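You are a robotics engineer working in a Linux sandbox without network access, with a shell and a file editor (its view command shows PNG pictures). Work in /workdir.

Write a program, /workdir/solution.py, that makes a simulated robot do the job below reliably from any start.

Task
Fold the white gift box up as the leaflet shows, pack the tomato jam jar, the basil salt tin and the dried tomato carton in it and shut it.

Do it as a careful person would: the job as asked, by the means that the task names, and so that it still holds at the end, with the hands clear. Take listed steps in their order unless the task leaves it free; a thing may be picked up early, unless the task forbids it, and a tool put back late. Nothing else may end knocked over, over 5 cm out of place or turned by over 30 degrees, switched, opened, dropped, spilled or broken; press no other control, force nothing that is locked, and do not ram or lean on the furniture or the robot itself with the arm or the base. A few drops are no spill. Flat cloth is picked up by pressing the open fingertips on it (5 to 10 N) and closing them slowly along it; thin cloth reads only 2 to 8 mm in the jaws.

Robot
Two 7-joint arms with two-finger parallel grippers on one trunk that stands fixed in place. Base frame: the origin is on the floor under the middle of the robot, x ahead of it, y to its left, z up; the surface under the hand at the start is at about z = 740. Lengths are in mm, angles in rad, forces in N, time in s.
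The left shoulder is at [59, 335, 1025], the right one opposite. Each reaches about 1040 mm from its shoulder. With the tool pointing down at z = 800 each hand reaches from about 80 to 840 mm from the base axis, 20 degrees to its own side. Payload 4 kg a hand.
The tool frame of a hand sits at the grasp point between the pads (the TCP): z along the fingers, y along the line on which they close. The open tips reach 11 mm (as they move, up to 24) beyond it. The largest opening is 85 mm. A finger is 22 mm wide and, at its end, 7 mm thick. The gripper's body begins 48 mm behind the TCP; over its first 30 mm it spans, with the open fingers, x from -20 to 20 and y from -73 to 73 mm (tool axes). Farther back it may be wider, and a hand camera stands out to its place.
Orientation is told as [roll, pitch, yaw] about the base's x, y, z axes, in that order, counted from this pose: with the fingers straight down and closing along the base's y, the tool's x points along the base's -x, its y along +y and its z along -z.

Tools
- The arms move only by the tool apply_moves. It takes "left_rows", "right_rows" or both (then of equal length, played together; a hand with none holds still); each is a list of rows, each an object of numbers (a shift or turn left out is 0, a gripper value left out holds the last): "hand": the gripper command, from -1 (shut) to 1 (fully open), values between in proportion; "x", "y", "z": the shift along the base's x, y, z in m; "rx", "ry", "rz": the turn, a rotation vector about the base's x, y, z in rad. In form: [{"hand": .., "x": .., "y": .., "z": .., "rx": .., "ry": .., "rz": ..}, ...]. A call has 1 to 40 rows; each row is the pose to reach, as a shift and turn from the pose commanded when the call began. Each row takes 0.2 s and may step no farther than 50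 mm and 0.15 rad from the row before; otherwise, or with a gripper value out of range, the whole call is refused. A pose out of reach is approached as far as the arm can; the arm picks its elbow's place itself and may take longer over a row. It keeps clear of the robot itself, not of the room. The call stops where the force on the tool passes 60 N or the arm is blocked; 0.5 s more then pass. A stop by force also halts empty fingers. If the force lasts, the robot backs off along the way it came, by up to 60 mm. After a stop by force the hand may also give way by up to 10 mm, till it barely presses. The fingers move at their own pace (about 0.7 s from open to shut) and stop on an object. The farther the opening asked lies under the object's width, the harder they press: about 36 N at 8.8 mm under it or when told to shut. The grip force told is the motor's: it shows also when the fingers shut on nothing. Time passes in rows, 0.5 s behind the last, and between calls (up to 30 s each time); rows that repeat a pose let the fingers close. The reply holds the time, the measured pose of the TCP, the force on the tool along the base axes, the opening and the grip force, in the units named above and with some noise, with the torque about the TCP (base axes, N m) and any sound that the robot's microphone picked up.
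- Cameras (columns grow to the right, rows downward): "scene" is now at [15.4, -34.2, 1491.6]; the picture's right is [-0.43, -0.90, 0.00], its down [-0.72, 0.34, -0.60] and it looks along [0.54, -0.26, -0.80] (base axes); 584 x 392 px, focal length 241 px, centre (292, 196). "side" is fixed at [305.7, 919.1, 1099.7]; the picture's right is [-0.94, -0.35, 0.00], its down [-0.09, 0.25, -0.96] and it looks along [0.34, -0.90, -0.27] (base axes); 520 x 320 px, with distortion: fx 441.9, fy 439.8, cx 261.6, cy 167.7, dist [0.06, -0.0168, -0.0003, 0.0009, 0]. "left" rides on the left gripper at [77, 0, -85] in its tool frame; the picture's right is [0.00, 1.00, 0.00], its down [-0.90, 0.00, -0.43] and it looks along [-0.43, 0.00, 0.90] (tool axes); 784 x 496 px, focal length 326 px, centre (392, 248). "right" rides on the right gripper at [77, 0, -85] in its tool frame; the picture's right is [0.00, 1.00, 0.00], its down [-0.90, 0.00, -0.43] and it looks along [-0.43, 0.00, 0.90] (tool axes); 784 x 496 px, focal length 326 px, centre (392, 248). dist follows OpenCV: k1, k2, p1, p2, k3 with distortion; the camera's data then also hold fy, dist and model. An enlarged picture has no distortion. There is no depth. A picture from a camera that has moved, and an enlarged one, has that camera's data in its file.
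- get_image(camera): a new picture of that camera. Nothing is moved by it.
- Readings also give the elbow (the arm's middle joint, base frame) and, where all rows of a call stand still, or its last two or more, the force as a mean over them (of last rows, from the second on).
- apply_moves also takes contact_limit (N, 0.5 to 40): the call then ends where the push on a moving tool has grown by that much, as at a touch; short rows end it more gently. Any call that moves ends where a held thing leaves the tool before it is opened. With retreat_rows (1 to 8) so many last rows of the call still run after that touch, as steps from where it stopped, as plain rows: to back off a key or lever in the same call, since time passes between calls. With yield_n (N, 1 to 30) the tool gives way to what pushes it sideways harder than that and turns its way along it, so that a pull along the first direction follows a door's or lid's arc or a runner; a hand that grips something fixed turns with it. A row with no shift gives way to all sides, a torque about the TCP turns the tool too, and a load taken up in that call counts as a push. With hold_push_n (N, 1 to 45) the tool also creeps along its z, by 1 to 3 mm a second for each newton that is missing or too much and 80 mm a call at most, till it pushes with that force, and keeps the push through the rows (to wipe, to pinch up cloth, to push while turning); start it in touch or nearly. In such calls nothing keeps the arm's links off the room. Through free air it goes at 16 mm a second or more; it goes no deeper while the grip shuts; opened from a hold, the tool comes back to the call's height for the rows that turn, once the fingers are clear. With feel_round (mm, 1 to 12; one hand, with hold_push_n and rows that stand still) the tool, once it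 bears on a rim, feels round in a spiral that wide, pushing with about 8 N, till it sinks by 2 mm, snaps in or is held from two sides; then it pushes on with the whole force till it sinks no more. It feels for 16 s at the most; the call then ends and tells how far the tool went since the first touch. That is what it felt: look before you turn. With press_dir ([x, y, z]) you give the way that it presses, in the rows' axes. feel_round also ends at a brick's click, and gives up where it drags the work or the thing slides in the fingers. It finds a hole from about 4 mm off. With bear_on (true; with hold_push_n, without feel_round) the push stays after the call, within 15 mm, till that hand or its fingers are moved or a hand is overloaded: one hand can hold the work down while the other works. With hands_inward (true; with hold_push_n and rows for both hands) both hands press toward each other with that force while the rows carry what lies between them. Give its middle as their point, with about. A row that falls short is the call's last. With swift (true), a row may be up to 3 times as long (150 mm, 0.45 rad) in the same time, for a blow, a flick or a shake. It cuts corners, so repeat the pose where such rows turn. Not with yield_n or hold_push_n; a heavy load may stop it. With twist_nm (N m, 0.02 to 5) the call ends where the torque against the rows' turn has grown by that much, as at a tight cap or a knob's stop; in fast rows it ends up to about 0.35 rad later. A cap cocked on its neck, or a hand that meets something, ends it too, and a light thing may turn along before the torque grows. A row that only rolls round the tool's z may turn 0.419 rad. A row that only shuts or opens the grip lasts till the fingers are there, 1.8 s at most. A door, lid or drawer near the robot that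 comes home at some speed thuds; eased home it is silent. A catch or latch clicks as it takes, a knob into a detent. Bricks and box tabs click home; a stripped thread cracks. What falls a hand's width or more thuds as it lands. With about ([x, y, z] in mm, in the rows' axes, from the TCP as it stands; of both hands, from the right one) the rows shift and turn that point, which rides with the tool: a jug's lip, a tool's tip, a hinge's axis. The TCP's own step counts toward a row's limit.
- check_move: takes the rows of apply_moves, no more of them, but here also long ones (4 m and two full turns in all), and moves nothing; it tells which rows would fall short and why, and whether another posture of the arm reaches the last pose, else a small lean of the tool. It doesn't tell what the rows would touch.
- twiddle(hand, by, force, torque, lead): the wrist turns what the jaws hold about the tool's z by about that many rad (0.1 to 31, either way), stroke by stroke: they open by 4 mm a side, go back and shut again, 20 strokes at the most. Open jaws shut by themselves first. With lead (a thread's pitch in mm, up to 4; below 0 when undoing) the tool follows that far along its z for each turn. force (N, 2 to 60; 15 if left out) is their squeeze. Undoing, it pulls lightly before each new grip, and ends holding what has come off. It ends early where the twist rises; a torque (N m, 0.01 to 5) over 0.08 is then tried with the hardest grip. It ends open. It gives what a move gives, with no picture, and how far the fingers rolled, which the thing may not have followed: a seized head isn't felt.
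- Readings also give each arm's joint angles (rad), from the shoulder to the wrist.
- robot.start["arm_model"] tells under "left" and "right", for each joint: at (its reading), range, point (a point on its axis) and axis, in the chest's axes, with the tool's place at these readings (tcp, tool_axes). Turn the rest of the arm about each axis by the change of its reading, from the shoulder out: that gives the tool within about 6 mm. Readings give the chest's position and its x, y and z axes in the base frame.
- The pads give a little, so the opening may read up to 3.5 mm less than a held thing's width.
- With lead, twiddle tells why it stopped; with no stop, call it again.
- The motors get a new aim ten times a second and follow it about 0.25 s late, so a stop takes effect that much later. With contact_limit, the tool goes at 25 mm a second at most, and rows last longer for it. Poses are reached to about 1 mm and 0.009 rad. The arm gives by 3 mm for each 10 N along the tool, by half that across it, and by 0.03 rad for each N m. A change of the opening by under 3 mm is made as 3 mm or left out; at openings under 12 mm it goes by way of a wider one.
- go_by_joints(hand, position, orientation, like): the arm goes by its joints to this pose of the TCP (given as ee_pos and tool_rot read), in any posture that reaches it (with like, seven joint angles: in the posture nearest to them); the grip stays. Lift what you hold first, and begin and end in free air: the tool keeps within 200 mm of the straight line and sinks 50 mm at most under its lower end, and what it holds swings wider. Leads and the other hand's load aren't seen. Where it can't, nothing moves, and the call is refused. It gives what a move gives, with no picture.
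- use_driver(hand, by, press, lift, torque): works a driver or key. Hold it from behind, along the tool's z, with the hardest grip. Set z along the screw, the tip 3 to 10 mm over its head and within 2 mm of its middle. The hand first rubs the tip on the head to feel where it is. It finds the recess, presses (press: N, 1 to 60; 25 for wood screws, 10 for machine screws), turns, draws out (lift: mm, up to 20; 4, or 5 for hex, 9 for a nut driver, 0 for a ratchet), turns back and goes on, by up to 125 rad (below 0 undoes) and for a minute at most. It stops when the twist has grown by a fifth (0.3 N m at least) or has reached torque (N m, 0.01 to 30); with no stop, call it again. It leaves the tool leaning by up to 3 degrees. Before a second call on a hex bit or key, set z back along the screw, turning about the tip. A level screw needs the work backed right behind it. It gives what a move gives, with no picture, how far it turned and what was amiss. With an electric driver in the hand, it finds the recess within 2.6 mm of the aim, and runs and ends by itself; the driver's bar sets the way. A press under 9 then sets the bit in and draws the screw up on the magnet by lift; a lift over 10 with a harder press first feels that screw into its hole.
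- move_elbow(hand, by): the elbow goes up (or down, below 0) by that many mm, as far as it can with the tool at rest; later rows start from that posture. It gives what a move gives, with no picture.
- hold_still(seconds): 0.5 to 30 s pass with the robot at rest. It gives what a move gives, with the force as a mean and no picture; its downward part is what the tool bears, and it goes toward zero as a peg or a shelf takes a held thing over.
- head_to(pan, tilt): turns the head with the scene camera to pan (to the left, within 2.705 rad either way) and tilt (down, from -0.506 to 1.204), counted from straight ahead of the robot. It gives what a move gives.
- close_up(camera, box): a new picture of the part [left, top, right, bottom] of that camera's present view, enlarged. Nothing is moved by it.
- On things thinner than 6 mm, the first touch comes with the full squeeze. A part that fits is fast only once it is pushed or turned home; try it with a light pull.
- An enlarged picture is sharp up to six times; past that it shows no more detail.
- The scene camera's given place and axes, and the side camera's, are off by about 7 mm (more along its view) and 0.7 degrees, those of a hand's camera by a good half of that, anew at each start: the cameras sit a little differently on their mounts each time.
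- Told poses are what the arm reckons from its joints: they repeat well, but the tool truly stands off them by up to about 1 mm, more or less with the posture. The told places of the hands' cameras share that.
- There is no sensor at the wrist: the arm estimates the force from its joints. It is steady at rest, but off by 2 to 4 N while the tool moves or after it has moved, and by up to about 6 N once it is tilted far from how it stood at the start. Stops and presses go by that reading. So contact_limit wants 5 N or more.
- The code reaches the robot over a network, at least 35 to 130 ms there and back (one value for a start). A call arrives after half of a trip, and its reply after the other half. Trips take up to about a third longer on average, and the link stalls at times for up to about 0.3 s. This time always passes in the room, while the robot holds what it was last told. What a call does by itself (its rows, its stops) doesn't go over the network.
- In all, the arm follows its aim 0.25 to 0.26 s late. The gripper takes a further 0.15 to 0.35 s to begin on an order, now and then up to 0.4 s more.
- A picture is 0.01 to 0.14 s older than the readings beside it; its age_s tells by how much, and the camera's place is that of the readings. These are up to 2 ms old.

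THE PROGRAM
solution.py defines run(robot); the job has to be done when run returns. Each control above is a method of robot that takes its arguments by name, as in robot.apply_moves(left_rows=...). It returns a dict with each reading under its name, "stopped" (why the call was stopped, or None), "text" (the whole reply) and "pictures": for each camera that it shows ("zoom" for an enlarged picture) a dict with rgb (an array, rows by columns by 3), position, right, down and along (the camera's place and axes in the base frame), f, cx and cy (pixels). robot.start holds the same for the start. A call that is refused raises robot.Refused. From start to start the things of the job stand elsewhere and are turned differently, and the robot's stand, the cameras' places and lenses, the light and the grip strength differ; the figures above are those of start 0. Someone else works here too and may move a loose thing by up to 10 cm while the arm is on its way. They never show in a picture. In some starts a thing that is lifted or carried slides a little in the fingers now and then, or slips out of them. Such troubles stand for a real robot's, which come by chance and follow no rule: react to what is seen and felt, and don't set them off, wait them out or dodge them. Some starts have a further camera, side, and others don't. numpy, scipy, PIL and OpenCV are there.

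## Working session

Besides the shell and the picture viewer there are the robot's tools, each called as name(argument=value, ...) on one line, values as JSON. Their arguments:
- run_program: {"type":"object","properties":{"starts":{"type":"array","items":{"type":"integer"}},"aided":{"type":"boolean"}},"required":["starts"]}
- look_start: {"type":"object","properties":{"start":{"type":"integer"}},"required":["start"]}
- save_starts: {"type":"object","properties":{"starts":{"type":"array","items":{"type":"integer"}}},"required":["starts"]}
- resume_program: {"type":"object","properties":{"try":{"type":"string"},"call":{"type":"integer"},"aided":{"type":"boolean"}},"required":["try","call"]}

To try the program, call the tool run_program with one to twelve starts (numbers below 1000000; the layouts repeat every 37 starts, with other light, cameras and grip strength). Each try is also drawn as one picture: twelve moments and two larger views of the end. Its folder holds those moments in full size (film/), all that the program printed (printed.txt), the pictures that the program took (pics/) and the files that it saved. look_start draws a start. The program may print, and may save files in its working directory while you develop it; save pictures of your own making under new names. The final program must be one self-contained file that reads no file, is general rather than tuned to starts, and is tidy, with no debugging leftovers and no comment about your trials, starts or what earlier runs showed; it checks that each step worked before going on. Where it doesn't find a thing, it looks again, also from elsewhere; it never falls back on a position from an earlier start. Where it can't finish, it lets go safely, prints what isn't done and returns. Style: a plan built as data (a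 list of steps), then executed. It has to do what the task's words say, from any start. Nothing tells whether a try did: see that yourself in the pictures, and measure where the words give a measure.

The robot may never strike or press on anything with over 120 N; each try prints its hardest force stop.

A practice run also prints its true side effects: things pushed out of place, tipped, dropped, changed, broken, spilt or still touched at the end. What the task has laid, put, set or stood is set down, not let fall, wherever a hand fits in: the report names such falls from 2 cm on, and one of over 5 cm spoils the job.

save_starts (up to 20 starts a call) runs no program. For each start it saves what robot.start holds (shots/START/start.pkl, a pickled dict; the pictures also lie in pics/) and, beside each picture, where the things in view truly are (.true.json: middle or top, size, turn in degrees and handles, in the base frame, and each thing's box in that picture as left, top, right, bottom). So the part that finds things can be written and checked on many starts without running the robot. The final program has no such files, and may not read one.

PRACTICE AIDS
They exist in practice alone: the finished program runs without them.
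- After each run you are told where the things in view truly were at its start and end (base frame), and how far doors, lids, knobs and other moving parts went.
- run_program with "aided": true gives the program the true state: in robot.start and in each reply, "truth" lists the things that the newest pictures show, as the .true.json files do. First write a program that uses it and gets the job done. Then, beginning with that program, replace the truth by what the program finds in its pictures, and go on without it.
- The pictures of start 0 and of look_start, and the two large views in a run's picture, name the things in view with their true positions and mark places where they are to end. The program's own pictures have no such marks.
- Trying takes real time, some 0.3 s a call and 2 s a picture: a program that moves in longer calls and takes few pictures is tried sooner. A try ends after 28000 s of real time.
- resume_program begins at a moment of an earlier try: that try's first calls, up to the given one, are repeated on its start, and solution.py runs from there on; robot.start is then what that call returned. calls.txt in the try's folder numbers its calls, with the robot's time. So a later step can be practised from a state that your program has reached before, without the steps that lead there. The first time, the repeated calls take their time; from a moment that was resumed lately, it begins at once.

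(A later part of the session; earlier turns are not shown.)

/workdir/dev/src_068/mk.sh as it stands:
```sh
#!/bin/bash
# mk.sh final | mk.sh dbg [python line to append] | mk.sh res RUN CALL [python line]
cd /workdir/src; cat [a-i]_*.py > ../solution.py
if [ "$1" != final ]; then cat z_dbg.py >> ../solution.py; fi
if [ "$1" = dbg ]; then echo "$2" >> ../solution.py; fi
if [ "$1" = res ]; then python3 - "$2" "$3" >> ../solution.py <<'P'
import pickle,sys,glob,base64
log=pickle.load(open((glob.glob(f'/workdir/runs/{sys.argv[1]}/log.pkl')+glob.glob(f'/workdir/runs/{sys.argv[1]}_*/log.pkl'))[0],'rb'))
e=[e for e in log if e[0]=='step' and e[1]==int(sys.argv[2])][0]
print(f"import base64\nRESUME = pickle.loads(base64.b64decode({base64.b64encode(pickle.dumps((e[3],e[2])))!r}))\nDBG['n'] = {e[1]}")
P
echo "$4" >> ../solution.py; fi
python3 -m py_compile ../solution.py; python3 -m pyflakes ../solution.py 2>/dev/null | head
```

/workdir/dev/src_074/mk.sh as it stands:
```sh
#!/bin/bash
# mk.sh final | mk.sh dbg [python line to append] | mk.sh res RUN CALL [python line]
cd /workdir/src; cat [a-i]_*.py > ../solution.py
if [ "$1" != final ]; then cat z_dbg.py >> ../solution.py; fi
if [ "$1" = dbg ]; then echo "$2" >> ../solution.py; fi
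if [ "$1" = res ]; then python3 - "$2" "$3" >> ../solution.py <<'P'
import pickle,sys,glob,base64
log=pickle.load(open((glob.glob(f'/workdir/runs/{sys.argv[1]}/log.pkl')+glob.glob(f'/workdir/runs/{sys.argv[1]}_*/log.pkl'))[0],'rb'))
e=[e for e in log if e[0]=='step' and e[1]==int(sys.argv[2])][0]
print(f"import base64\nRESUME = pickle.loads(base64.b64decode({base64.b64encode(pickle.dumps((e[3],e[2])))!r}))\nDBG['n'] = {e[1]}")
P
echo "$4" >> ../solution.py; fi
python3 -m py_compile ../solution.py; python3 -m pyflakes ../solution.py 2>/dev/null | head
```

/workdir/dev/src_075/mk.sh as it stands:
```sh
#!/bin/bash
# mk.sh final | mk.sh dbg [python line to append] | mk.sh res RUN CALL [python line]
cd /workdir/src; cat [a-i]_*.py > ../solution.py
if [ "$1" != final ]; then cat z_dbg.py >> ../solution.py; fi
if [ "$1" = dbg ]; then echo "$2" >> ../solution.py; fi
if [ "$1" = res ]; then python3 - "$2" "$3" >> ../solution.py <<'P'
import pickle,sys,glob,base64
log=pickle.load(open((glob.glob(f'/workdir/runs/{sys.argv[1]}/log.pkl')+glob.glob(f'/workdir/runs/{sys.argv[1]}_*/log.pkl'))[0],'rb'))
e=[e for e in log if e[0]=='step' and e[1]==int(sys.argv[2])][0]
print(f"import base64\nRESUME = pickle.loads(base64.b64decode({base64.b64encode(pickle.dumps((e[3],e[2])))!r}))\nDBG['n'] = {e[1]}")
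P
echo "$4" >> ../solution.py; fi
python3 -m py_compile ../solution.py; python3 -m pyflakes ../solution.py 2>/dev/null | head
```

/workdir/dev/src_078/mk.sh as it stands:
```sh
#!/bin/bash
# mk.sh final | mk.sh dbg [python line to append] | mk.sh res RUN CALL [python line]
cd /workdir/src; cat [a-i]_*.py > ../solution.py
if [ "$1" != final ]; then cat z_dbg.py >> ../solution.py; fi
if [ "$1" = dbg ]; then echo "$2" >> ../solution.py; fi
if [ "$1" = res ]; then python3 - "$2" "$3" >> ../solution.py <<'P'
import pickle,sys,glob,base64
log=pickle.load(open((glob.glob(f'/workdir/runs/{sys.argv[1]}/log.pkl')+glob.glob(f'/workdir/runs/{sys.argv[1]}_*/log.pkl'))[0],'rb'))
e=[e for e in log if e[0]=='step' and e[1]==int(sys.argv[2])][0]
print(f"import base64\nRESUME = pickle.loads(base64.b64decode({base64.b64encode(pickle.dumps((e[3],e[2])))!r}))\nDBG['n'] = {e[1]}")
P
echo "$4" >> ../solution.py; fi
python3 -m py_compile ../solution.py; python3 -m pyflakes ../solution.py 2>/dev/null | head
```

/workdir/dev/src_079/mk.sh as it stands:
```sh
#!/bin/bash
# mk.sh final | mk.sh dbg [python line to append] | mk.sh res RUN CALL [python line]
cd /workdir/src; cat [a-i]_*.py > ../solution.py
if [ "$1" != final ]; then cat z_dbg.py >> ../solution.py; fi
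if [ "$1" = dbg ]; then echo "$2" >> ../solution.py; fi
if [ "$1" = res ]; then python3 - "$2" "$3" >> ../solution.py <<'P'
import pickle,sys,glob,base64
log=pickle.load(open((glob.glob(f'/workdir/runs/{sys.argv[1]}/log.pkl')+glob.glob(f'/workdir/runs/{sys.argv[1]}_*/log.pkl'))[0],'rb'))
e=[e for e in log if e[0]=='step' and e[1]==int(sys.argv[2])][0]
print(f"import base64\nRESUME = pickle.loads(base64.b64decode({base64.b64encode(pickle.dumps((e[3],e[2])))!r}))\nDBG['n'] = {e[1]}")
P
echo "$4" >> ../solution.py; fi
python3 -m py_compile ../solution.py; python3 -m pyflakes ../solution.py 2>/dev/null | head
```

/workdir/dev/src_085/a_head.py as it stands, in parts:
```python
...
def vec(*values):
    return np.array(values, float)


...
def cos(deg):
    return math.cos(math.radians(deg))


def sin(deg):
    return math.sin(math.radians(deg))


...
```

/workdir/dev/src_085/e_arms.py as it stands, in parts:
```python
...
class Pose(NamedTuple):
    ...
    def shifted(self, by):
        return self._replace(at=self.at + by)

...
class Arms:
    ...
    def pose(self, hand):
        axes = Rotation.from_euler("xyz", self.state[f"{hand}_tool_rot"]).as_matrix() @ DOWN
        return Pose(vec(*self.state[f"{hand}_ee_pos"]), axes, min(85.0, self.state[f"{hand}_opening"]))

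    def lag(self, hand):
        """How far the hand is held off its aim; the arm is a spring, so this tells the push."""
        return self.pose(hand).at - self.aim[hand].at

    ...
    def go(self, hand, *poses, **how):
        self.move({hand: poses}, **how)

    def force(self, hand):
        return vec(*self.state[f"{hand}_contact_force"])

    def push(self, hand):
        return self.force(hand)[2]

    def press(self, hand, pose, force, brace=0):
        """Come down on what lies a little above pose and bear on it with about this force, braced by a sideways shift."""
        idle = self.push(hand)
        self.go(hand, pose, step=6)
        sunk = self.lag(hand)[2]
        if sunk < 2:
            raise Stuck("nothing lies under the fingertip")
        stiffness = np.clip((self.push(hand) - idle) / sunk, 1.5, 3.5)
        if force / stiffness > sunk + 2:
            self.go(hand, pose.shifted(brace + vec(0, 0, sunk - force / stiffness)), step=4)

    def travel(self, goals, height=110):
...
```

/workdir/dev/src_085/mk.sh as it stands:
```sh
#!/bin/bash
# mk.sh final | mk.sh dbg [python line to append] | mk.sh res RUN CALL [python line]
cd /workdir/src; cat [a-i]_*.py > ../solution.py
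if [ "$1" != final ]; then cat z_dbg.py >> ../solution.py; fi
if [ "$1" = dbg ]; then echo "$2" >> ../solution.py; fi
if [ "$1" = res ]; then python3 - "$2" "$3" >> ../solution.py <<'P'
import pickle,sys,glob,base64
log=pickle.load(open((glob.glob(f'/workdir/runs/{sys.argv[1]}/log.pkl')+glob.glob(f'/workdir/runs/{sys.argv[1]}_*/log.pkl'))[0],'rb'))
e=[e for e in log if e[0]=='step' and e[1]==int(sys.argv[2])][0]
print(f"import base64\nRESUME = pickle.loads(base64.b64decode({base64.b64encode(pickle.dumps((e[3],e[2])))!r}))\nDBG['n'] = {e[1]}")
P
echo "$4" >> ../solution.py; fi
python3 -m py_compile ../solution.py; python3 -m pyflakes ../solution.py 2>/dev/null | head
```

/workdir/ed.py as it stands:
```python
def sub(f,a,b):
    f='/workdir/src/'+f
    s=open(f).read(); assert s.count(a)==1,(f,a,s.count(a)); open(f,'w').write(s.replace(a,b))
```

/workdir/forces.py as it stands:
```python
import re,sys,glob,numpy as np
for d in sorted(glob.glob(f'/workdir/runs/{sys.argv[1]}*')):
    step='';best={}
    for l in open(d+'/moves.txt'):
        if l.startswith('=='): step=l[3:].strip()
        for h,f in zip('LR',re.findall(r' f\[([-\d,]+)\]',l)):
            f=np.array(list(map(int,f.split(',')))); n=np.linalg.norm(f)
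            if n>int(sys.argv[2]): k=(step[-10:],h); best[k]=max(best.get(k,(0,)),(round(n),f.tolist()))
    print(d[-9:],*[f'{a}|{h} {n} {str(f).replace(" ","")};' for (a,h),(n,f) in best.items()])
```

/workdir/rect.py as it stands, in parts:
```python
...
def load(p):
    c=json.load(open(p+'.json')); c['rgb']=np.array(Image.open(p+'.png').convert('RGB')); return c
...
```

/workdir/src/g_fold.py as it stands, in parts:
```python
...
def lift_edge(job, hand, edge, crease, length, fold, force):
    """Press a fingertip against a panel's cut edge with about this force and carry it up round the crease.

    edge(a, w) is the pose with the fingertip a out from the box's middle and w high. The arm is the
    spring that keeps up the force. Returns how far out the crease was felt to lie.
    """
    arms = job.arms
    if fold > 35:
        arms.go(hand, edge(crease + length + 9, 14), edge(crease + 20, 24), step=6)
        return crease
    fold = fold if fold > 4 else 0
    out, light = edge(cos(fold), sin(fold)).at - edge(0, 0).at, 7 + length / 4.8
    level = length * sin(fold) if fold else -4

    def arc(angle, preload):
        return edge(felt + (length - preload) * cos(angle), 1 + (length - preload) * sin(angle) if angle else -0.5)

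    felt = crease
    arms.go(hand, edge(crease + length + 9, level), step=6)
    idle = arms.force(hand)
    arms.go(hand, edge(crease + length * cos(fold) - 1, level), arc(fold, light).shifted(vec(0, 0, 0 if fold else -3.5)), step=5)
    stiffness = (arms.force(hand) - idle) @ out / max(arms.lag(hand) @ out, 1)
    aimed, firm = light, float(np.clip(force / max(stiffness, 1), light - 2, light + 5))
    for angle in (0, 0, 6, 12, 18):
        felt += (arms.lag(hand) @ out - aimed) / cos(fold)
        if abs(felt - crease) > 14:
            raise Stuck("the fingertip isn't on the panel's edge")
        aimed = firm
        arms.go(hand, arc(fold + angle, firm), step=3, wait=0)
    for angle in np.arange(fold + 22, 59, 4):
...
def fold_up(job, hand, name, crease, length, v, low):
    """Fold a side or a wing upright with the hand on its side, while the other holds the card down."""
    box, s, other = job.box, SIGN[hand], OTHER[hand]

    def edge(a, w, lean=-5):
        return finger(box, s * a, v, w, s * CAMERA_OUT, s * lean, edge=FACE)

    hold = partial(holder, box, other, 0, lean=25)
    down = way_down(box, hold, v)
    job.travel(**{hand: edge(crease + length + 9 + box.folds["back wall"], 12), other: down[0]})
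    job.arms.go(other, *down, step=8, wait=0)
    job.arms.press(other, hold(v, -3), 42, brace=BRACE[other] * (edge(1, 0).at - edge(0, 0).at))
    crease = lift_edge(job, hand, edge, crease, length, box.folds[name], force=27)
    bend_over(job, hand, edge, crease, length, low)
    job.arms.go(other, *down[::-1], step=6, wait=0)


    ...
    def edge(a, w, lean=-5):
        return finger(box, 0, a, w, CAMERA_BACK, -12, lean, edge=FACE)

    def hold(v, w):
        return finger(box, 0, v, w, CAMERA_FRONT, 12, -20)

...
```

```bash
cd /workdir; PYTHONPATH=/workdir python3 - <<'E'
import os; os.chdir('src')
from ed import sub
sub('e_arms.py', """        if force / stiffness > sunk + 2:
            self.go(hand, pose.shifted(brace + vec(0, 0, sunk - force / stiffness)), step=4)
""", """        for part, shift in ((0.78, brace), (1, 0)):
            missing = max(0, part * force + idle - self.push(hand))
            if missing > 3 or np.any(shift):
                self.go(hand, self.aim[hand].shifted(shift - vec(0, 0, missing / stiffness)), step=4)
""")
sub('e_arms.py', '''"""Come down on what lies a little above pose and bear on it with about this force, braced by a sideways shift."""''',
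'''"""Come down on what lies a little above pose and bear on it with about this force, braced by a sideways shift.

        The brace adds to the push, so the force is made up in two stages.
        """''')
sub('g_fold.py', """    fold = fold if fold > 4 else 0
    out, light = edge(cos(fold), sin(fold)).at - edge(0, 0).at, 7 + length / 4.8
    level = length * sin(fold) if fold else -4

    def arc""", """
    def arc""")
sub('g_fold.py', """    felt = crease
    arms.go(hand, edge(crease + length + 9, level), step=6)
    idle = arms.force(hand)
    arms.go(hand, edge(crease + length * cos(fold) - 1, level), arc(fold, light).shifted(vec(0, 0, 0 if fold else -3.5)), step=5)
""", """    felt, light = crease, 7 + length / 4.8
    for fold in (fold, 0) if fold > 10 else (0,):
        out, level = edge(cos(fold), sin(fold)).at - edge(0, 0).at, length * sin(fold) if fold else -4
        arms.go(hand, edge(crease + length + 9, 12), edge(crease + length + 9, level), step=6)
        idle = arms.force(hand)
        arms.go(hand, edge(crease + length * cos(fold) - 1, level), arc(fold, light).shifted(vec(0, 0, 0 if fold else -3.5)), step=5)
        if arms.lag(hand) @ out > light / 3:
            break
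""")
sub('g_fold.py', """    spring that keeps up the force. Returns how far out the crease was felt to lie.
""", """    spring that keeps up the force. An edge that looked raised but isn't felt there is sought on the table.
    Returns how far out the crease was felt to lie.
""")
sub('g_fold.py', "job.arms.press(other, hold(v, -3), 42, brace", "job.arms.press(other, hold(v, -3), 44, brace")
E
python3 - <<'E'
import pickle
x,y,yaw,folds,mounts=pickle.load(open('/workdir/dev/s8006.pkl','rb'))
log=pickle.load(open('/workdir/runs/083_start1/log.pkl','rb'))
st=[e for e in log if e[0]=='step' and e[2]=='crease the left wing'][0][3]
import numpy as np
st.update(box=(x,y,yaw,folds),mounts=mounts,aim={},places={'tomato jam jar':np.array([734.,-291,0]),'basil salt tin':np.array([699.,-193,0]),'dried tomato carton':np.array([560.,-248,10])})
st2=dict(st,box=(563.5,172.6,90.9,{**folds,'back wall':22,'right wing':14}))
pickle.dump([('step',225,'crease the left wing',st),('step',237,'crease the left wing',st2)],open('/workdir/runs/086_start8006/log.pkl','wb'))
E
cd src; ./mk.sh res 086_start8006 237 'OVERRIDE=False; UNTIL="crease the flap"'
```

```text
(no output)
```

resume_program(try="runs/086_start8006", call=237, aided=true)

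```text
start 8006: the program ran to its end; ended at 622 s after 61 calls; force stops 1, the hardest at 61 N; side effects: none; picture: runs/087_start8006/film.png
truly, at the start (base frame, mm): white gift box middle [479.0, 29.0, 741.0], turned 6.0 degrees; tomato jam jar middle [734.0, -291.0, 759.0], turned 102.0 degrees; white gift box inside top [478.0, 30.0, 743.0], turned 6.0 degrees; basil salt tin middle [699.0, -193.0, 753.0], turned -33.0 degrees; dried tomato carton middle [560.0, -248.0, 753.0], turned 10.0 degrees; white gift box left side middle [368.0, 18.0, 741.0], turned to 0.0 degrees (shut 90.0, open 0.0); white gift box left back ear middle [358.0, 123.0, 741.0], turned to 0.0 degrees (shut 90.0, open 0.0); white gift box back wall middle [468.0, 134.0, 741.0], turned to -0.0 degrees (shut 90.0, open 0.0); white gift box left front ear middle [379.0, -89.0, 741.0], turned to -0.0 degrees (shut 90.0, open 0.0); white gift box front wall middle [489.0, -77.0, 741.0], turned to -0.0 degrees (shut 90.0, open 0.0); white gift box left lid wing middle [358.0, 227.0, 741.0], turned to 0.0 degrees (shut 90.0, open 0.0); white gift box wall top middle [491.0, -104.0, 741.0], turned to -0.0 degrees (shut 90.0, open 0.0); white gift box lid middle [459.0, 234.0, 741.0], turned to 0.0 degrees (shut 90.0, open 0.0); white gift box inner wall middle [494.0, -131.0, 741.0], turned to 0.0 degrees (shut 90.0, open 0.0); white gift box right side middle [589.0, 40.0, 741.0], turned to 0.0 degrees (shut 90.0, open 0.0); white gift box right back ear middle [578.0, 144.0, 741.0], turned to 0.0 degrees (shut 90.0, open 0.0)
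truly, at the end (base frame, mm): white gift box middle [566.0, 172.0, 741.0], turned 90.0 degrees; tomato jam jar middle [734.0, -291.0, 759.0], turned 102.0 degrees; white gift box inside top [564.0, 172.0, 743.0], turned 90.0 degrees; basil salt tin middle [699.0, -193.0, 753.0], turned -33.0 degrees; dried tomato carton middle [560.0, -248.0, 753.0], turned 10.0 degrees; white gift box right lid wing middle [372.0, 252.0, 806.0], turned to 93.5 degrees (shut 90.0, open 0.0); white gift box left lid wing middle [373.0, 90.0, 806.0], turned to 93.8 degrees (shut 90.0, open 0.0); white gift box lid flap middle [292.0, 171.0, 834.0], turned to 53.8 degrees (shut 90.0, open 0.0); white gift box lid middle [368.0, 171.0, 787.0], turned to -0.7 degrees (shut 90.0, open 0.0); white gift box right back ear middle [487.0, 231.0, 766.0], turned to 89.0 degrees (shut 90.0, open 0.0); white gift box left back ear middle [488.0, 112.0, 766.0], turned to 89.2 degrees (shut 90.0, open 0.0); white gift box back wall middle [462.0, 171.0, 751.0], turned to 22.0 degrees (shut 90.0, open 0.0); white gift box right side middle [566.0, 259.0, 766.0], turned to 89.0 degrees (shut 90.0, open 0.0); white gift box left side middle [566.0, 85.0, 766.0], turned to 89.7 degrees (shut 90.0, open 0.0); white gift box wall top middle [645.0, 172.0, 790.0], turned to 83.5 degrees (shut 90.0, open 0.0); white gift box right front ear middle [644.0, 230.0, 766.0], turned to 89.6 degrees (shut 90.0, open 0.0)
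truly, parts that move: white gift box left side turns from 90 (shut) to 0 (open) degrees: 0 at the start, 0 to 160.6 on the way, 89.7 at the end; white gift box left back ear turns from 90 (shut) to 0 (open) degrees: 0 at the start, -75.3 to 172 on the way, 89.2 at the end; white gift box back wall turns from 90 (shut) to 0 (open) degrees: -0 at the start, -0.7 to 85.5 on the way, 22 at the end; white gift box left front ear turns from 90 (shut) to 0 (open) degrees: -0 at the start, -75.4 to 165 on the way, 89.6 at the end; white gift box front wall turns from 90 (shut) to 0 (open) degrees: -0 at the start, -0 to 90.5 on the way, 89.4 at the end; white gift box left lid wing turns from 90 (shut) to 0 (open) degrees: 0 at the start, 0 to 172 on the way, 93.8 at the end; white gift box wall top turns from 90 (shut) to 0 (open) degrees: -0 at the start, -0.6 to 85.2 on the way, 83.5 at the end; white gift box lid turns from 90 (shut) to 0 (open) degrees: 0 at the start, -1.2 to 1.8 on the way, -0.7 at the end
The box is folded, packed and shut.
```

```bash
cd /workdir; cat runs/087*/steps.txt | cut -c1-130; grep -E "press|lift_edge" runs/087*/moves.txt | cut -c1-125 | sed -n '1,10p'; grep -E "press" runs/087*/moves.txt | tail -3 | cut -c1-125; python3 forces.py 087 40
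```

```text
267 t=564 ase the right wing x1  look 564,172,90.8 RW=97 err -0.1,0.3,0.8 ag316/422
298 t=622 crease the flap x1  look 563,174,90.8 FL=59 err -2.7,1.9,0.8 FL:59!54 ag379/456
240 t=523.0 press:586 L[0.2,215.7,6.9] e9.9 f[3,-2,36] R[-164.0,215.3,13.5] e0.9 f[4,0,0] gap92/93 elb-69 box563,172,90,22
241 t=524.5 press:594 L[-0.3,215.8,6.4] e11.8 f[17,0,40] R[-163.8,215.3,13.5] e0.8 f[4,0,0] gap86/90 elb-69 box563,172,90,22
242 t=525.7 press:594 L[-0.3,215.8,6.4] e13.2 f[18,-1,48] R[-163.8,215.4,13.5] e0.8 f[4,0,0] gap86/90 elb-69 box563,172,90,22
243 t=527.7 lift_edge:829 L[-0.4,215.8,6.4] e13.1 f[18,-1,48] R[-141.5,215.2,10.7] e0.5 f[2,2,0] gap68/67 elb-57 box563,172,9
244 t=529.9 lift_edge:831 L[-0.4,215.8,6.4] e13.1 f[17,-1,48] R[-116.9,215.7,8.5] e1.1 f[3,-1,-1] gap43/42 elb-45 box563,172,
245 t=532.6 lift_edge:829 L[-0.5,215.8,6.4] e13.0 f[17,-1,47] R[-140.8,215.4,0.7] e3.8 f[4,0,5] gap43/66 elb-53 box563,172,90
246 t=534.6 lift_edge:831 L[-0.5,215.8,6.4] e13.0 f[17,0,47] R[-130.3,214.2,0.9] e13.0 f[-16,1,10] gap42/52 elb-43 box563,172
247 t=535.8 lift_edge:841 L[-0.5,215.8,6.4] e13.0 f[18,-1,48] R[-130.2,214.3,1.0] e16.9 f[-21,1,6] gap38/50 elb-40 box563,172
248 t=536.9 lift_edge:841 L[-0.5,215.8,6.4] e13.0 f[18,-1,48] R[-130.2,214.3,1.0] e17.3 f[-21,1,6] gap38/50 elb-40 box563,172
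249 t=538.1 lift_edge:841 L[-0.5,215.8,6.4] e13.0 f[18,0,46] R[-130.2,214.3,1.2] e17.6 f[-21,0,-1] gap38/50 elb-39 box563,172
271 t=583.5 press:586 L[-0.5,185.8,6.1] e9.1 f[1,2,24] R[-0.1,351.5,13.4] e0.7 f[3,1,-1] gap86/86 elb-116 box563,172,90,22
272 t=584.7 press:594 L[-0.5,185.9,5.8] e13.2 f[1,1,33] R[-0.2,351.6,13.4] e0.8 f[3,1,-1] gap84/85 elb-116 box563,172,90,22
273 t=585.9 press:594 L[-0.5,185.9,5.8] e17.5 f[2,3,42] R[-0.2,351.7,13.4] e0.9 f[3,1,-1] gap85/86 elb-116 box563,172,90,22
start8006 right wing|L 51 [18,-1,48]; e the flap|L 42 [2,3,42];
```

```bash
cd /workdir/src; ./mk.sh final; cd ..; cp solution.py dev/solution_088.py; rm -rf dev/src_088; cp -r src dev/src_088; grep -cE "open\(|pickle|DBG|truth" solution.py
```

```text
0
```

run_program(starts=[9000,9002,9004,9005,9006,9008,9010,9012,9014,9016,9031,9034])

```text
start 9000: the program ran to its end; ended at 813 s after 417 calls; force stops 0; side effects: none; picture: runs/088_start9000/film.png
truly, at the start (base frame, mm): white gift box middle [611.0, 55.0, 741.0], turned -14.0 degrees; tomato jam jar middle [842.0, -130.0, 759.0], turned -26.0 degrees; white gift box inside top [611.0, 56.0, 743.0], turned -14.0 degrees; basil salt tin middle [516.0, -178.0, 753.0], turned -115.0 degrees; dried tomato carton middle [666.0, -224.0, 753.0], turned -47.0 degrees; white gift box left back ear middle [530.0, 184.0, 741.0], turned to 0.0 degrees (shut 90.0, open 0.0); white gift box left side middle [504.0, 82.0, 741.0], turned to 0.0 degrees (shut 90.0, open 0.0); white gift box left lid wing middle [565.0, 282.0, 741.0], turned to 0.0 degrees (shut 90.0, open 0.0); white gift box left front ear middle [477.0, -22.0, 741.0], turned to -0.0 degrees (shut 90.0, open 0.0); white gift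 box inner wall middle [572.0, -100.0, 741.0], turned to 0.0 degrees (shut 90.0, open 0.0); white gift box back wall middle [637.0, 157.0, 741.0], turned to -0.0 degrees (shut 90.0, open 0.0); white gift box wall top middle [578.0, -74.0, 741.0], turned to -0.0 degrees (shut 90.0, open 0.0); white gift box lid middle [662.0, 255.0, 741.0], turned to 0.0 degrees (shut 90.0, open 0.0); white gift box front wall middle [585.0, -48.0, 741.0], turned to -0.0 degrees (shut 90.0, open 0.0); white gift box right front ear middle [692.0, -77.0, 741.0], turned to -0.0 degrees (shut 90.0, open 0.0)
truly, at the end (base frame, mm): white gift box middle [548.0, 171.0, 741.0], turned 90.0 degrees; tomato jam jar middle [564.0, 206.0, 762.0], turned 50.0 degrees; white gift box inside top [546.0, 171.0, 743.0], turned 90.0 degrees; basil salt tin middle [563.0, 134.0, 756.0], turned -61.0 degrees; dried tomato carton middle [500.0, 170.0, 756.0], turned 90.0 degrees; white gift box right lid wing middle [543.0, 252.0, 771.0], turned to 93.4 degrees (shut 90.0, open 0.0); white gift box left lid wing middle [544.0, 90.0, 771.0], turned to 93.2 degrees (shut 90.0, open 0.0); white gift box right side middle [547.0, 258.0, 766.0], turned to 89.2 degrees (shut 90.0, open 0.0); white gift box left side middle [548.0, 84.0, 766.0], turned to 89.3 degrees (shut 90.0, open 0.0); white gift box lid middle [541.0, 171.0, 789.0], turned to 92.8 degrees (shut 90.0, open 0.0); white gift box right back ear middle [469.0, 230.0, 766.0], turned to 89.8 degrees (shut 90.0, open 0.0); white gift box left back ear middle [470.0, 111.0, 766.0], turned to 89.9 degrees (shut 90.0, open 0.0); white gift box right front ear middle [626.0, 229.0, 766.0], turned to 89.6 degrees (shut 90.0, open 0.0); white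 gift box wall top middle [626.0, 171.0, 790.0], turned to 82.7 degrees (shut 90.0, open 0.0); white gift box left front ear middle [627.0, 114.0, 766.0], turned to 89.6 degrees (shut 90.0, open 0.0); white gift box lid flap middle [618.0, 171.0, 769.0], turned to 86.9 degrees (shut 90.0, open 0.0)
truly, parts that move: white gift box left back ear turns from 90 (shut) to 0 (open) degrees: 0 at the start, -70.4 to 172 on the way, 89.9 at the end; white gift box left side turns from 90 (shut) to 0 (open) degrees: 0 at the start, 0 to 159.7 on the way, 89.3 at the end; white gift box left lid wing turns from 90 (shut) to 0 (open) degrees: 0 at the start, 0 to 172 on the way, 93.2 at the end; white gift box left front ear turns from 90 (shut) to 0 (open) degrees: -0 at the start, -70.4 to 168.8 on the way, 89.6 at the end; white gift box inner wall turns from 90 (shut) to 0 (open) degrees: 0 at the start, 0 to 113.9 on the way, 96.3 at the end; white gift box back wall turns from 90 (shut) to 0 (open) degrees: -0 at the start, -0.4 to 90.5 on the way, 87.4 at the end; white gift box wall top turns from 90 (shut) to 0 (open) degrees: -0 at the start, -0 to 85.5 on the way, 82.7 at the end; white gift box lid turns from 90 (shut) to 0 (open) degrees: 0 at the start, -1.2 to 92.8 on the way, 92.8 at the end
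The box is folded, packed and shut.

start 9002: the program ran to its end; ended at 750 s after 397 calls; force stops 0; side effects: none; picture: runs/088_start9002/film.png
truly, at the start (base frame, mm): white gift box middle [623.0, 115.0, 741.0], turned 74.0 degrees; tomato jam jar middle [666.0, -299.0, 759.0], turned -117.0 degrees; white gift box inside top [622.0, 116.0, 743.0], turned 74.0 degrees; basil salt tin middle [623.0, -148.0, 753.0], turned -24.0 degrees; dried tomato carton middle [761.0, -235.0, 753.0], turned 29.0 degrees; white gift box back wall middle [522.0, 144.0, 741.0], turned to -0.0 degrees (shut 90.0, open 0.0); white gift box right back ear middle [553.0, 250.0, 741.0], turned to 0.0 degrees (shut 90.0, open 0.0); white gift box lid middle [425.0, 172.0, 741.0], turned to 0.0 degrees (shut 90.0, open 0.0); white gift box right lid wing middle [450.0, 270.0, 741.0], turned to 0.0 degrees (shut 90.0, open 0.0); white gift box left back ear middle [492.0, 38.0, 741.0], turned to 0.0 degrees (shut 90.0, open 0.0); white gift box right side middle [654.0, 221.0, 741.0], turned to 0.0 degrees (shut 90.0, open 0.0); white gift box left lid wing middle [394.0, 77.0, 741.0], turned to 0.0 degrees (shut 90.0, open 0.0); white gift box left side middle [593.0, 9.0, 741.0], turned to 0.0 degrees (shut 90.0, open 0.0); white gift box lid flap middle [333.0, 199.0, 741.0], turned to 0.0 degrees (shut 90.0, open 0.0); white gift box front wall middle [725.0, 86.0, 741.0], turned to -0.0 degrees (shut 90.0, open 0.0); white gift box right front ear middle [757.0, 192.0, 741.0], turned to -0.0 degrees (shut 90.0, open 0.0)
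truly, at the end (base frame, mm): white gift box middle [550.0, 170.0, 741.0], turned 90.0 degrees; tomato jam jar middle [565.0, 206.0, 762.0], turned -11.0 degrees; white gift box inside top [548.0, 170.0, 743.0], turned 90.0 degrees; basil salt tin middle [565.0, 138.0, 756.0], turned 29.0 degrees; dried tomato carton middle [503.0, 173.0, 756.0], turned 90.0 degrees; white gift box left lid wing middle [546.0, 89.0, 770.0], turned to 93.1 degrees (shut 90.0, open 0.0); white gift box right lid wing middle [546.0, 251.0, 770.0], turned to 93.1 degrees (shut 90.0, open 0.0); white gift box left side middle [550.0, 83.0, 766.0], turned to 89.7 degrees (shut 90.0, open 0.0); white gift box right side middle [550.0, 257.0, 766.0], turned to 89.3 degrees (shut 90.0, open 0.0); white gift box lid middle [543.0, 170.0, 789.0], turned to 93.2 degrees (shut 90.0, open 0.0); white gift box left back ear middle [472.0, 110.0, 766.0], turned to 90.2 degrees (shut 90.0, open 0.0); white gift box right back ear middle [471.0, 230.0, 766.0], turned to 89.4 degrees (shut 90.0, open 0.0); white gift box right front ear middle [628.0, 228.0, 766.0], turned to 89.6 degrees (shut 90.0, open 0.0); white gift box left front ear middle [628.0, 113.0, 766.0], turned to 89.6 degrees (shut 90.0, open 0.0); white gift box wall top middle [628.0, 170.0, 790.0], turned to 81.1 degrees (shut 90.0, open 0.0); white gift box lid flap middle [620.0, 170.0, 768.0], turned to 86.6 degrees (shut 90.0, open 0.0)
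truly, parts that move: white gift box back wall turns from 90 (shut) to 0 (open) degrees: -0 at the start, -0.6 to 90.5 on the way, 87.6 at the end; white gift box right back ear turns from 90 (shut) to 0 (open) degrees: 0 at the start, -76.5 to 172 on the way, 89.4 at the end; white gift box lid turns from 90 (shut) to 0 (open) degrees: 0 at the start, -1.2 to 93.2 on the way, 93.2 at the end; white gift box right lid wing turns from 90 (shut) to 0 (open) degrees: 0 at the start, 0 to 172 on the way, 93.1 at the end; white gift box left back ear turns from 90 (shut) to 0 (open) degrees: 0 at the start, -67.6 to 172 on the way, 90.2 at the end; white gift box right side turns from 90 (shut) to 0 (open) degrees: 0 at the start, 0 to 160.9 on the way, 89.3 at the end; white gift box left lid wing turns from 90 (shut) to 0 (open) degrees: 0 at the start, 0 to 172 on the way, 93.1 at the end; white gift box left side turns from 90 (shut) to 0 (open) degrees: 0 at the start, 0 to 158.8 on the way, 89.7 at the end
The box is folded, packed and shut.

start 9004: the program ran to its end; ended at 831 s after 420 calls; force stops 0; side effects: none; picture: runs/088_start9004/film.png
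truly, at the start (base frame, mm): white gift box middle [600.0, 50.0, 741.0], turned 31.0 degrees; tomato jam jar middle [572.0, -159.0, 759.0], turned 79.0 degrees; white gift box inside top [599.0, 51.0, 743.0], turned 31.0 degrees; basil salt tin middle [730.0, -282.0, 753.0], turned 122.0 degrees; dried tomato carton middle [782.0, -169.0, 753.0], turned 60.0 degrees; white gift box back wall middle [546.0, 141.0, 741.0], turned to -0.0 degrees (shut 90.0, open 0.0); white gift box lid middle [494.0, 227.0, 741.0], turned to 0.0 degrees (shut 90.0, open 0.0); white gift box left back ear middle [451.0, 83.0, 741.0], turned to 0.0 degrees (shut 90.0, open 0.0); white gift box left lid wing middle [406.0, 178.0, 741.0], turned to 0.0 degrees (shut 90.0, open 0.0); white gift box right back ear middle [641.0, 197.0, 741.0], turned to 0.0 degrees (shut 90.0, open 0.0); white gift box right lid wing middle [579.0, 281.0, 741.0], turned to 0.0 degrees (shut 90.0, open 0.0); white gift box left side middle [505.0, -7.0, 741.0], turned to 0.0 degrees (shut 90.0, open 0.0); white gift box lid flap middle [445.0, 309.0, 741.0], turned to 0.0 degrees (shut 90.0, open 0.0); white gift box right side middle [695.0, 107.0, 741.0], turned to 0.0 degrees (shut 90.0, open 0.0); white gift box front wall middle [654.0, -41.0, 741.0], turned to -0.0 degrees (shut 90.0, open 0.0); white gift box left front ear middle [560.0, -99.0, 741.0], turned to -0.0 degrees (shut 90.0, open 0.0)
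truly, at the end (base frame, mm): white gift box middle [549.0, 169.0, 741.0], turned 90.0 degrees; tomato jam jar middle [565.0, 205.0, 762.0], turned 130.0 degrees; white gift box inside top [548.0, 169.0, 743.0], turned 90.0 degrees; basil salt tin middle [565.0, 134.0, 756.0], turned -131.0 degrees; dried tomato carton middle [502.0, 169.0, 756.0], turned 90.0 degrees; white gift box left lid wing middle [545.0, 88.0, 769.0], turned to 93.5 degrees (shut 90.0, open 0.0); white gift box right lid wing middle [544.0, 250.0, 769.0], turned to 93.2 degrees (shut 90.0, open 0.0); white gift box left side middle [550.0, 83.0, 766.0], turned to 90.1 degrees (shut 90.0, open 0.0); white gift box right side middle [549.0, 256.0, 766.0], turned to 89.4 degrees (shut 90.0, open 0.0); white gift box lid middle [542.0, 169.0, 787.0], turned to 94.2 degrees (shut 90.0, open 0.0); white gift box left back ear middle [471.0, 109.0, 765.0], turned to 89.5 degrees (shut 90.0, open 0.0); white gift box right back ear middle [471.0, 228.0, 766.0], turned to 89.7 degrees (shut 90.0, open 0.0); white gift box left front ear middle [628.0, 112.0, 765.0], turned to 89.6 degrees (shut 90.0, open 0.0); white gift box wall top middle [628.0, 170.0, 790.0], turned to 81.3 degrees (shut 90.0, open 0.0); white gift box right front ear middle [627.0, 227.0, 766.0], turned to 89.6 degrees (shut 90.0, open 0.0); white gift box lid flap middle [620.0, 169.0, 765.0], turned to 85.6 degrees (shut 90.0, open 0.0)
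truly, parts that move: white gift box back wall turns from 90 (shut) to 0 (open) degrees: -0 at the start, -1.4 to 90.5 on the way, 87.5 at the end; white gift box lid turns from 90 (shut) to 0 (open) degrees: 0 at the start, -1.1 to 94.2 on the way, 94.2 at the end; white gift box left back ear turns from 90 (shut) to 0 (open) degrees: 0 at the start, -74 to 172 on the way, 89.5 at the end; white gift box left lid wing turns from 90 (shut) to 0 (open) degrees: 0 at the start, 0 to 172 on the way, 93.5 at the end; white gift box right back ear turns from 90 (shut) to 0 (open) degrees: 0 at the start, -77 to 172 on the way, 89.7 at the end; white gift box right lid wing turns from 90 (shut) to 0 (open) degrees: 0 at the start, 0 to 172 on the way, 93.2 at the end; white gift box left side turns from 90 (shut) to 0 (open) degrees: 0 at the start, 0 to 160.3 on the way, 90.1 at the end; white gift box lid flap turns from 90 (shut) to 0 (open) degrees: 0 at the start, 0 to 107.1 on the way, 85.6 at the end
The box is folded, packed and shut.

start 9005: the program ran to its end; ended at 804 s after 408 calls; force stops 0; side effects: none; picture: runs/088_start9005/film.png
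truly, at the start (base frame, mm): white gift box middle [479.0, 29.0, 741.0], turned 6.0 degrees; tomato jam jar middle [734.0, -291.0, 759.0], turned 102.0 degrees; white gift box inside top [478.0, 30.0, 743.0], turned 6.0 degrees; basil salt tin middle [699.0, -193.0, 753.0], turned -33.0 degrees; dried tomato carton middle [559.0, -248.0, 753.0], turned 10.0 degrees; white gift box back wall middle [468.0, 134.0, 741.0], turned to -0.0 degrees (shut 90.0, open 0.0); white gift box left back ear middle [358.0, 123.0, 741.0], turned to 0.0 degrees (shut 90.0, open 0.0); white gift box left side middle [368.0, 18.0, 741.0], turned to 0.0 degrees (shut 90.0, open 0.0); white gift box right back ear middle [578.0, 144.0, 741.0], turned to 0.0 degrees (shut 90.0, open 0.0); white gift box right side middle [589.0, 39.0, 741.0], turned to 0.0 degrees (shut 90.0, open 0.0); white gift box lid middle [459.0, 234.0, 741.0], turned to 0.0 degrees (shut 90.0, open 0.0); white gift box front wall middle [489.0, -77.0, 741.0], turned to -0.0 degrees (shut 90.0, open 0.0); white gift box left lid wing middle [358.0, 227.0, 741.0], turned to 0.0 degrees (shut 90.0, open 0.0); white gift box left front ear middle [379.0, -89.0, 741.0], turned to -0.0 degrees (shut 90.0, open 0.0); white gift box wall top middle [491.0, -104.0, 741.0], turned to -0.0 degrees (shut 90.0, open 0.0); white gift box right lid wing middle [558.0, 247.0, 741.0], turned to 0.0 degrees (shut 90.0, open 0.0)
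truly, at the end (base frame, mm): white gift box middle [550.0, 169.0, 741.0], turned 90.0 degrees; tomato jam jar middle [566.0, 209.0, 762.0], turned -148.0 degrees; white gift box inside top [548.0, 169.0, 743.0], turned 90.0 degrees; basil salt tin middle [566.0, 135.0, 756.0], turned 25.0 degrees; dried tomato carton middle [503.0, 171.0, 756.0], turned 90.0 degrees; white gift box right lid wing middle [546.0, 250.0, 770.0], turned to 93.2 degrees (shut 90.0, open 0.0); white gift box left lid wing middle [547.0, 88.0, 770.0], turned to 93.3 degrees (shut 90.0, open 0.0); white gift box right side middle [550.0, 256.0, 766.0], turned to 89.2 degrees (shut 90.0, open 0.0); white gift box left side middle [550.0, 82.0, 766.0], turned to 89.6 degrees (shut 90.0, open 0.0); white gift box lid middle [544.0, 169.0, 789.0], turned to 91.9 degrees (shut 90.0, open 0.0); white gift box left back ear middle [472.0, 109.0, 766.0], turned to 89.8 degrees (shut 90.0, open 0.0); white gift box right back ear middle [471.0, 228.0, 766.0], turned to 89.5 degrees (shut 90.0, open 0.0); white gift box right front ear middle [628.0, 227.0, 766.0], turned to 89.6 degrees (shut 90.0, open 0.0); white gift box left front ear middle [628.0, 112.0, 766.0], turned to 89.6 degrees (shut 90.0, open 0.0); white gift box wall top middle [628.0, 169.0, 790.0], turned to 81.4 degrees (shut 90.0, open 0.0); white gift box lid flap middle [620.0, 169.0, 769.0], turned to 88.0 degrees (shut 90.0, open 0.0)
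truly, parts that move: white gift box back wall turns from 90 (shut) to 0 (open) degrees: -0 at the start, -1.3 to 90.5 on the way, 88.5 at the end; white gift box left back ear turns from 90 (shut) to 0 (open) degrees: 0 at the start, -67.3 to 171.6 on the way, 89.8 at the end; white gift box left side turns from 90 (shut) to 0 (open) degrees: 0 at the start, 0 to 158.7 on the way, 89.6 at the end; white gift box right back ear turns from 90 (shut) to 0 (open) degrees: 0 at the start, -76.9 to 172 on the way, 89.5 at the end; white gift box right side turns from 90 (shut) to 0 (open) degrees: 0 at the start, 0 to 160.9 on the way, 89.2 at the end; white gift box lid turns from 90 (shut) to 0 (open) degrees: 0 at the start, -1.2 to 91.9 on the way, 91.9 at the end; white gift box front wall turns from 90 (shut) to 0 (open) degrees: -0 at the start, -0.1 to 90.5 on the way, 89.5 at the end; white gift box left lid wing turns from 90 (shut) to 0 (open) degrees: 0 at the start, 0 to 172 on the way, 93.3 at the end
The box is folded, packed and shut.

start 9006: the program ran to its end; ended at 764 s after 393 calls; force stops 0; side effects: none; picture: runs/088_start9006/film.png
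truly, at the start (base frame, mm): white gift box middle [635.0, 100.0, 741.0], turned 55.0 degrees; tomato jam jar middle [600.0, -123.0, 759.0], turned -105.0 degrees; white gift box inside top [634.0, 101.0, 743.0], turned 55.0 degrees; basil salt tin middle [818.0, -166.0, 753.0], turned 44.0 degrees; dried tomato carton middle [451.0, -116.0, 753.0], turned -141.0 degrees; white gift box lid middle [467.0, 220.0, 741.0], turned to 0.0 degrees (shut 90.0, open 0.0); white gift box back wall middle [549.0, 161.0, 741.0], turned to -0.0 degrees (shut 90.0, open 0.0); white gift box right lid wing middle [523.0, 303.0, 741.0], turned to 0.0 degrees (shut 90.0, open 0.0); white gift box left lid wing middle [407.0, 139.0, 741.0], turned to 0.0 degrees (shut 90.0, open 0.0); white gift box right back ear middle [613.0, 251.0, 741.0], turned to 0.0 degrees (shut 90.0, open 0.0); white gift box left back ear middle [486.0, 71.0, 741.0], turned to 0.0 degrees (shut 90.0, open 0.0); white gift box lid flap middle [389.0, 275.0, 741.0], turned to 0.0 degrees (shut 90.0, open 0.0); white gift box right side middle [699.0, 191.0, 741.0], turned to 0.0 degrees (shut 90.0, open 0.0); white gift box left side middle [571.0, 10.0, 741.0], turned to 0.0 degrees (shut 90.0, open 0.0); white gift box left front ear middle [659.0, -52.0, 741.0], turned to -0.0 degrees (shut 90.0, open 0.0); white gift box front wall middle [722.0, 39.0, 741.0], turned to -0.0 degrees (shut 90.0, open 0.0)
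truly, at the end (base frame, mm): white gift box middle [550.0, 168.0, 741.0], turned 90.0 degrees; tomato jam jar middle [566.0, 207.0, 762.0], turned -56.0 degrees; white gift box inside top [548.0, 168.0, 743.0], turned 90.0 degrees; basil salt tin middle [566.0, 133.0, 756.0], turned 124.0 degrees; dried tomato carton middle [503.0, 170.0, 756.0], turned -90.0 degrees; white gift box left lid wing middle [546.0, 87.0, 770.0], turned to 93.5 degrees (shut 90.0, open 0.0); white gift box right lid wing middle [546.0, 249.0, 770.0], turned to 93.1 degrees (shut 90.0, open 0.0); white gift box left side middle [550.0, 81.0, 766.0], turned to 89.5 degrees (shut 90.0, open 0.0); white gift box right side middle [550.0, 255.0, 766.0], turned to 89.3 degrees (shut 90.0, open 0.0); white gift box lid middle [543.0, 168.0, 788.0], turned to 93.5 degrees (shut 90.0, open 0.0); white gift box left back ear middle [472.0, 108.0, 766.0], turned to 89.8 degrees (shut 90.0, open 0.0); white gift box right back ear middle [472.0, 228.0, 766.0], turned to 89.8 degrees (shut 90.0, open 0.0); white gift box left front ear middle [628.0, 110.0, 766.0], turned to 89.6 degrees (shut 90.0, open 0.0); white gift box right front ear middle [629.0, 225.0, 766.0], turned to 89.6 degrees (shut 90.0, open 0.0); white gift box wall top middle [629.0, 168.0, 790.0], turned to 81.9 degrees (shut 90.0, open 0.0); white gift box lid flap middle [620.0, 168.0, 767.0], turned to 86.2 degrees (shut 90.0, open 0.0)
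truly, parts that move: white gift box lid turns from 90 (shut) to 0 (open) degrees: 0 at the start, -1.1 to 93.5 on the way, 93.5 at the end; white gift box back wall turns from 90 (shut) to 0 (open) degrees: -0 at the start, -1.4 to 90.5 on the way, 87.5 at the end; white gift box right lid wing turns from 90 (shut) to 0 (open) degrees: 0 at the start, 0 to 172 on the way, 93.1 at the end; white gift box left lid wing turns from 90 (shut) to 0 (open) degrees: 0 at the start, 0 to 172 on the way, 93.5 at the end; white gift box right back ear turns from 90 (shut) to 0 (open) degrees: 0 at the start, -76.1 to 171.9 on the way, 89.8 at the end; white gift box left back ear turns from 90 (shut) to 0 (open) degrees: 0 at the start, -74.1 to 172 on the way, 89.8 at the end; white gift box lid flap turns from 90 (shut) to 0 (open) degrees: 0 at the start, 0 to 109.1 on the way, 86.2 at the end; white gift box right side turns from 90 (shut) to 0 (open) degrees: 0 at the start, 0 to 160.8 on the way, 89.3 at the end
The box is folded, packed and shut.

start 9008: the program ran to its end; ended at 801 s after 428 calls; force stops 0; side effects: none; picture: runs/088_start9008/film.png
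truly, at the start (base frame, mm): white gift box middle [574.0, 177.0, 741.0], turned -21.0 degrees; tomato jam jar middle [454.0, -69.0, 759.0], turned 174.0 degrees; white gift box inside top [574.0, 179.0, 743.0], turned -21.0 degrees; basil salt tin middle [658.0, -190.0, 753.0], turned 83.0 degrees; dried tomato carton middle [795.0, -207.0, 753.0], turned -150.0 degrees; white gift box left side middle [471.0, 217.0, 741.0], turned to 0.0 degrees (shut 90.0, open 0.0); white gift box left back ear middle [509.0, 315.0, 741.0], turned to 0.0 degrees (shut 90.0, open 0.0); white gift box left front ear middle [432.0, 117.0, 741.0], turned to -0.0 degrees (shut 90.0, open 0.0); white gift box back wall middle [612.0, 276.0, 741.0], turned to -0.0 degrees (shut 90.0, open 0.0); white gift box front wall middle [535.0, 79.0, 741.0], turned to -0.0 degrees (shut 90.0, open 0.0); white gift box inner wall middle [515.0, 28.0, 741.0], turned to 0.0 degrees (shut 90.0, open 0.0); white gift box wall top middle [525.0, 53.0, 741.0], turned to -0.0 degrees (shut 90.0, open 0.0); white gift box right side middle [677.0, 137.0, 741.0], turned to 0.0 degrees (shut 90.0, open 0.0); white gift box right front ear middle [638.0, 37.0, 741.0], turned to -0.0 degrees (shut 90.0, open 0.0); white gift box left lid wing middle [556.0, 409.0, 741.0], turned to 0.0 degrees (shut 90.0, open 0.0); white gift box right back ear middle [715.0, 235.0, 741.0], turned to 0.0 degrees (shut 90.0, open 0.0)
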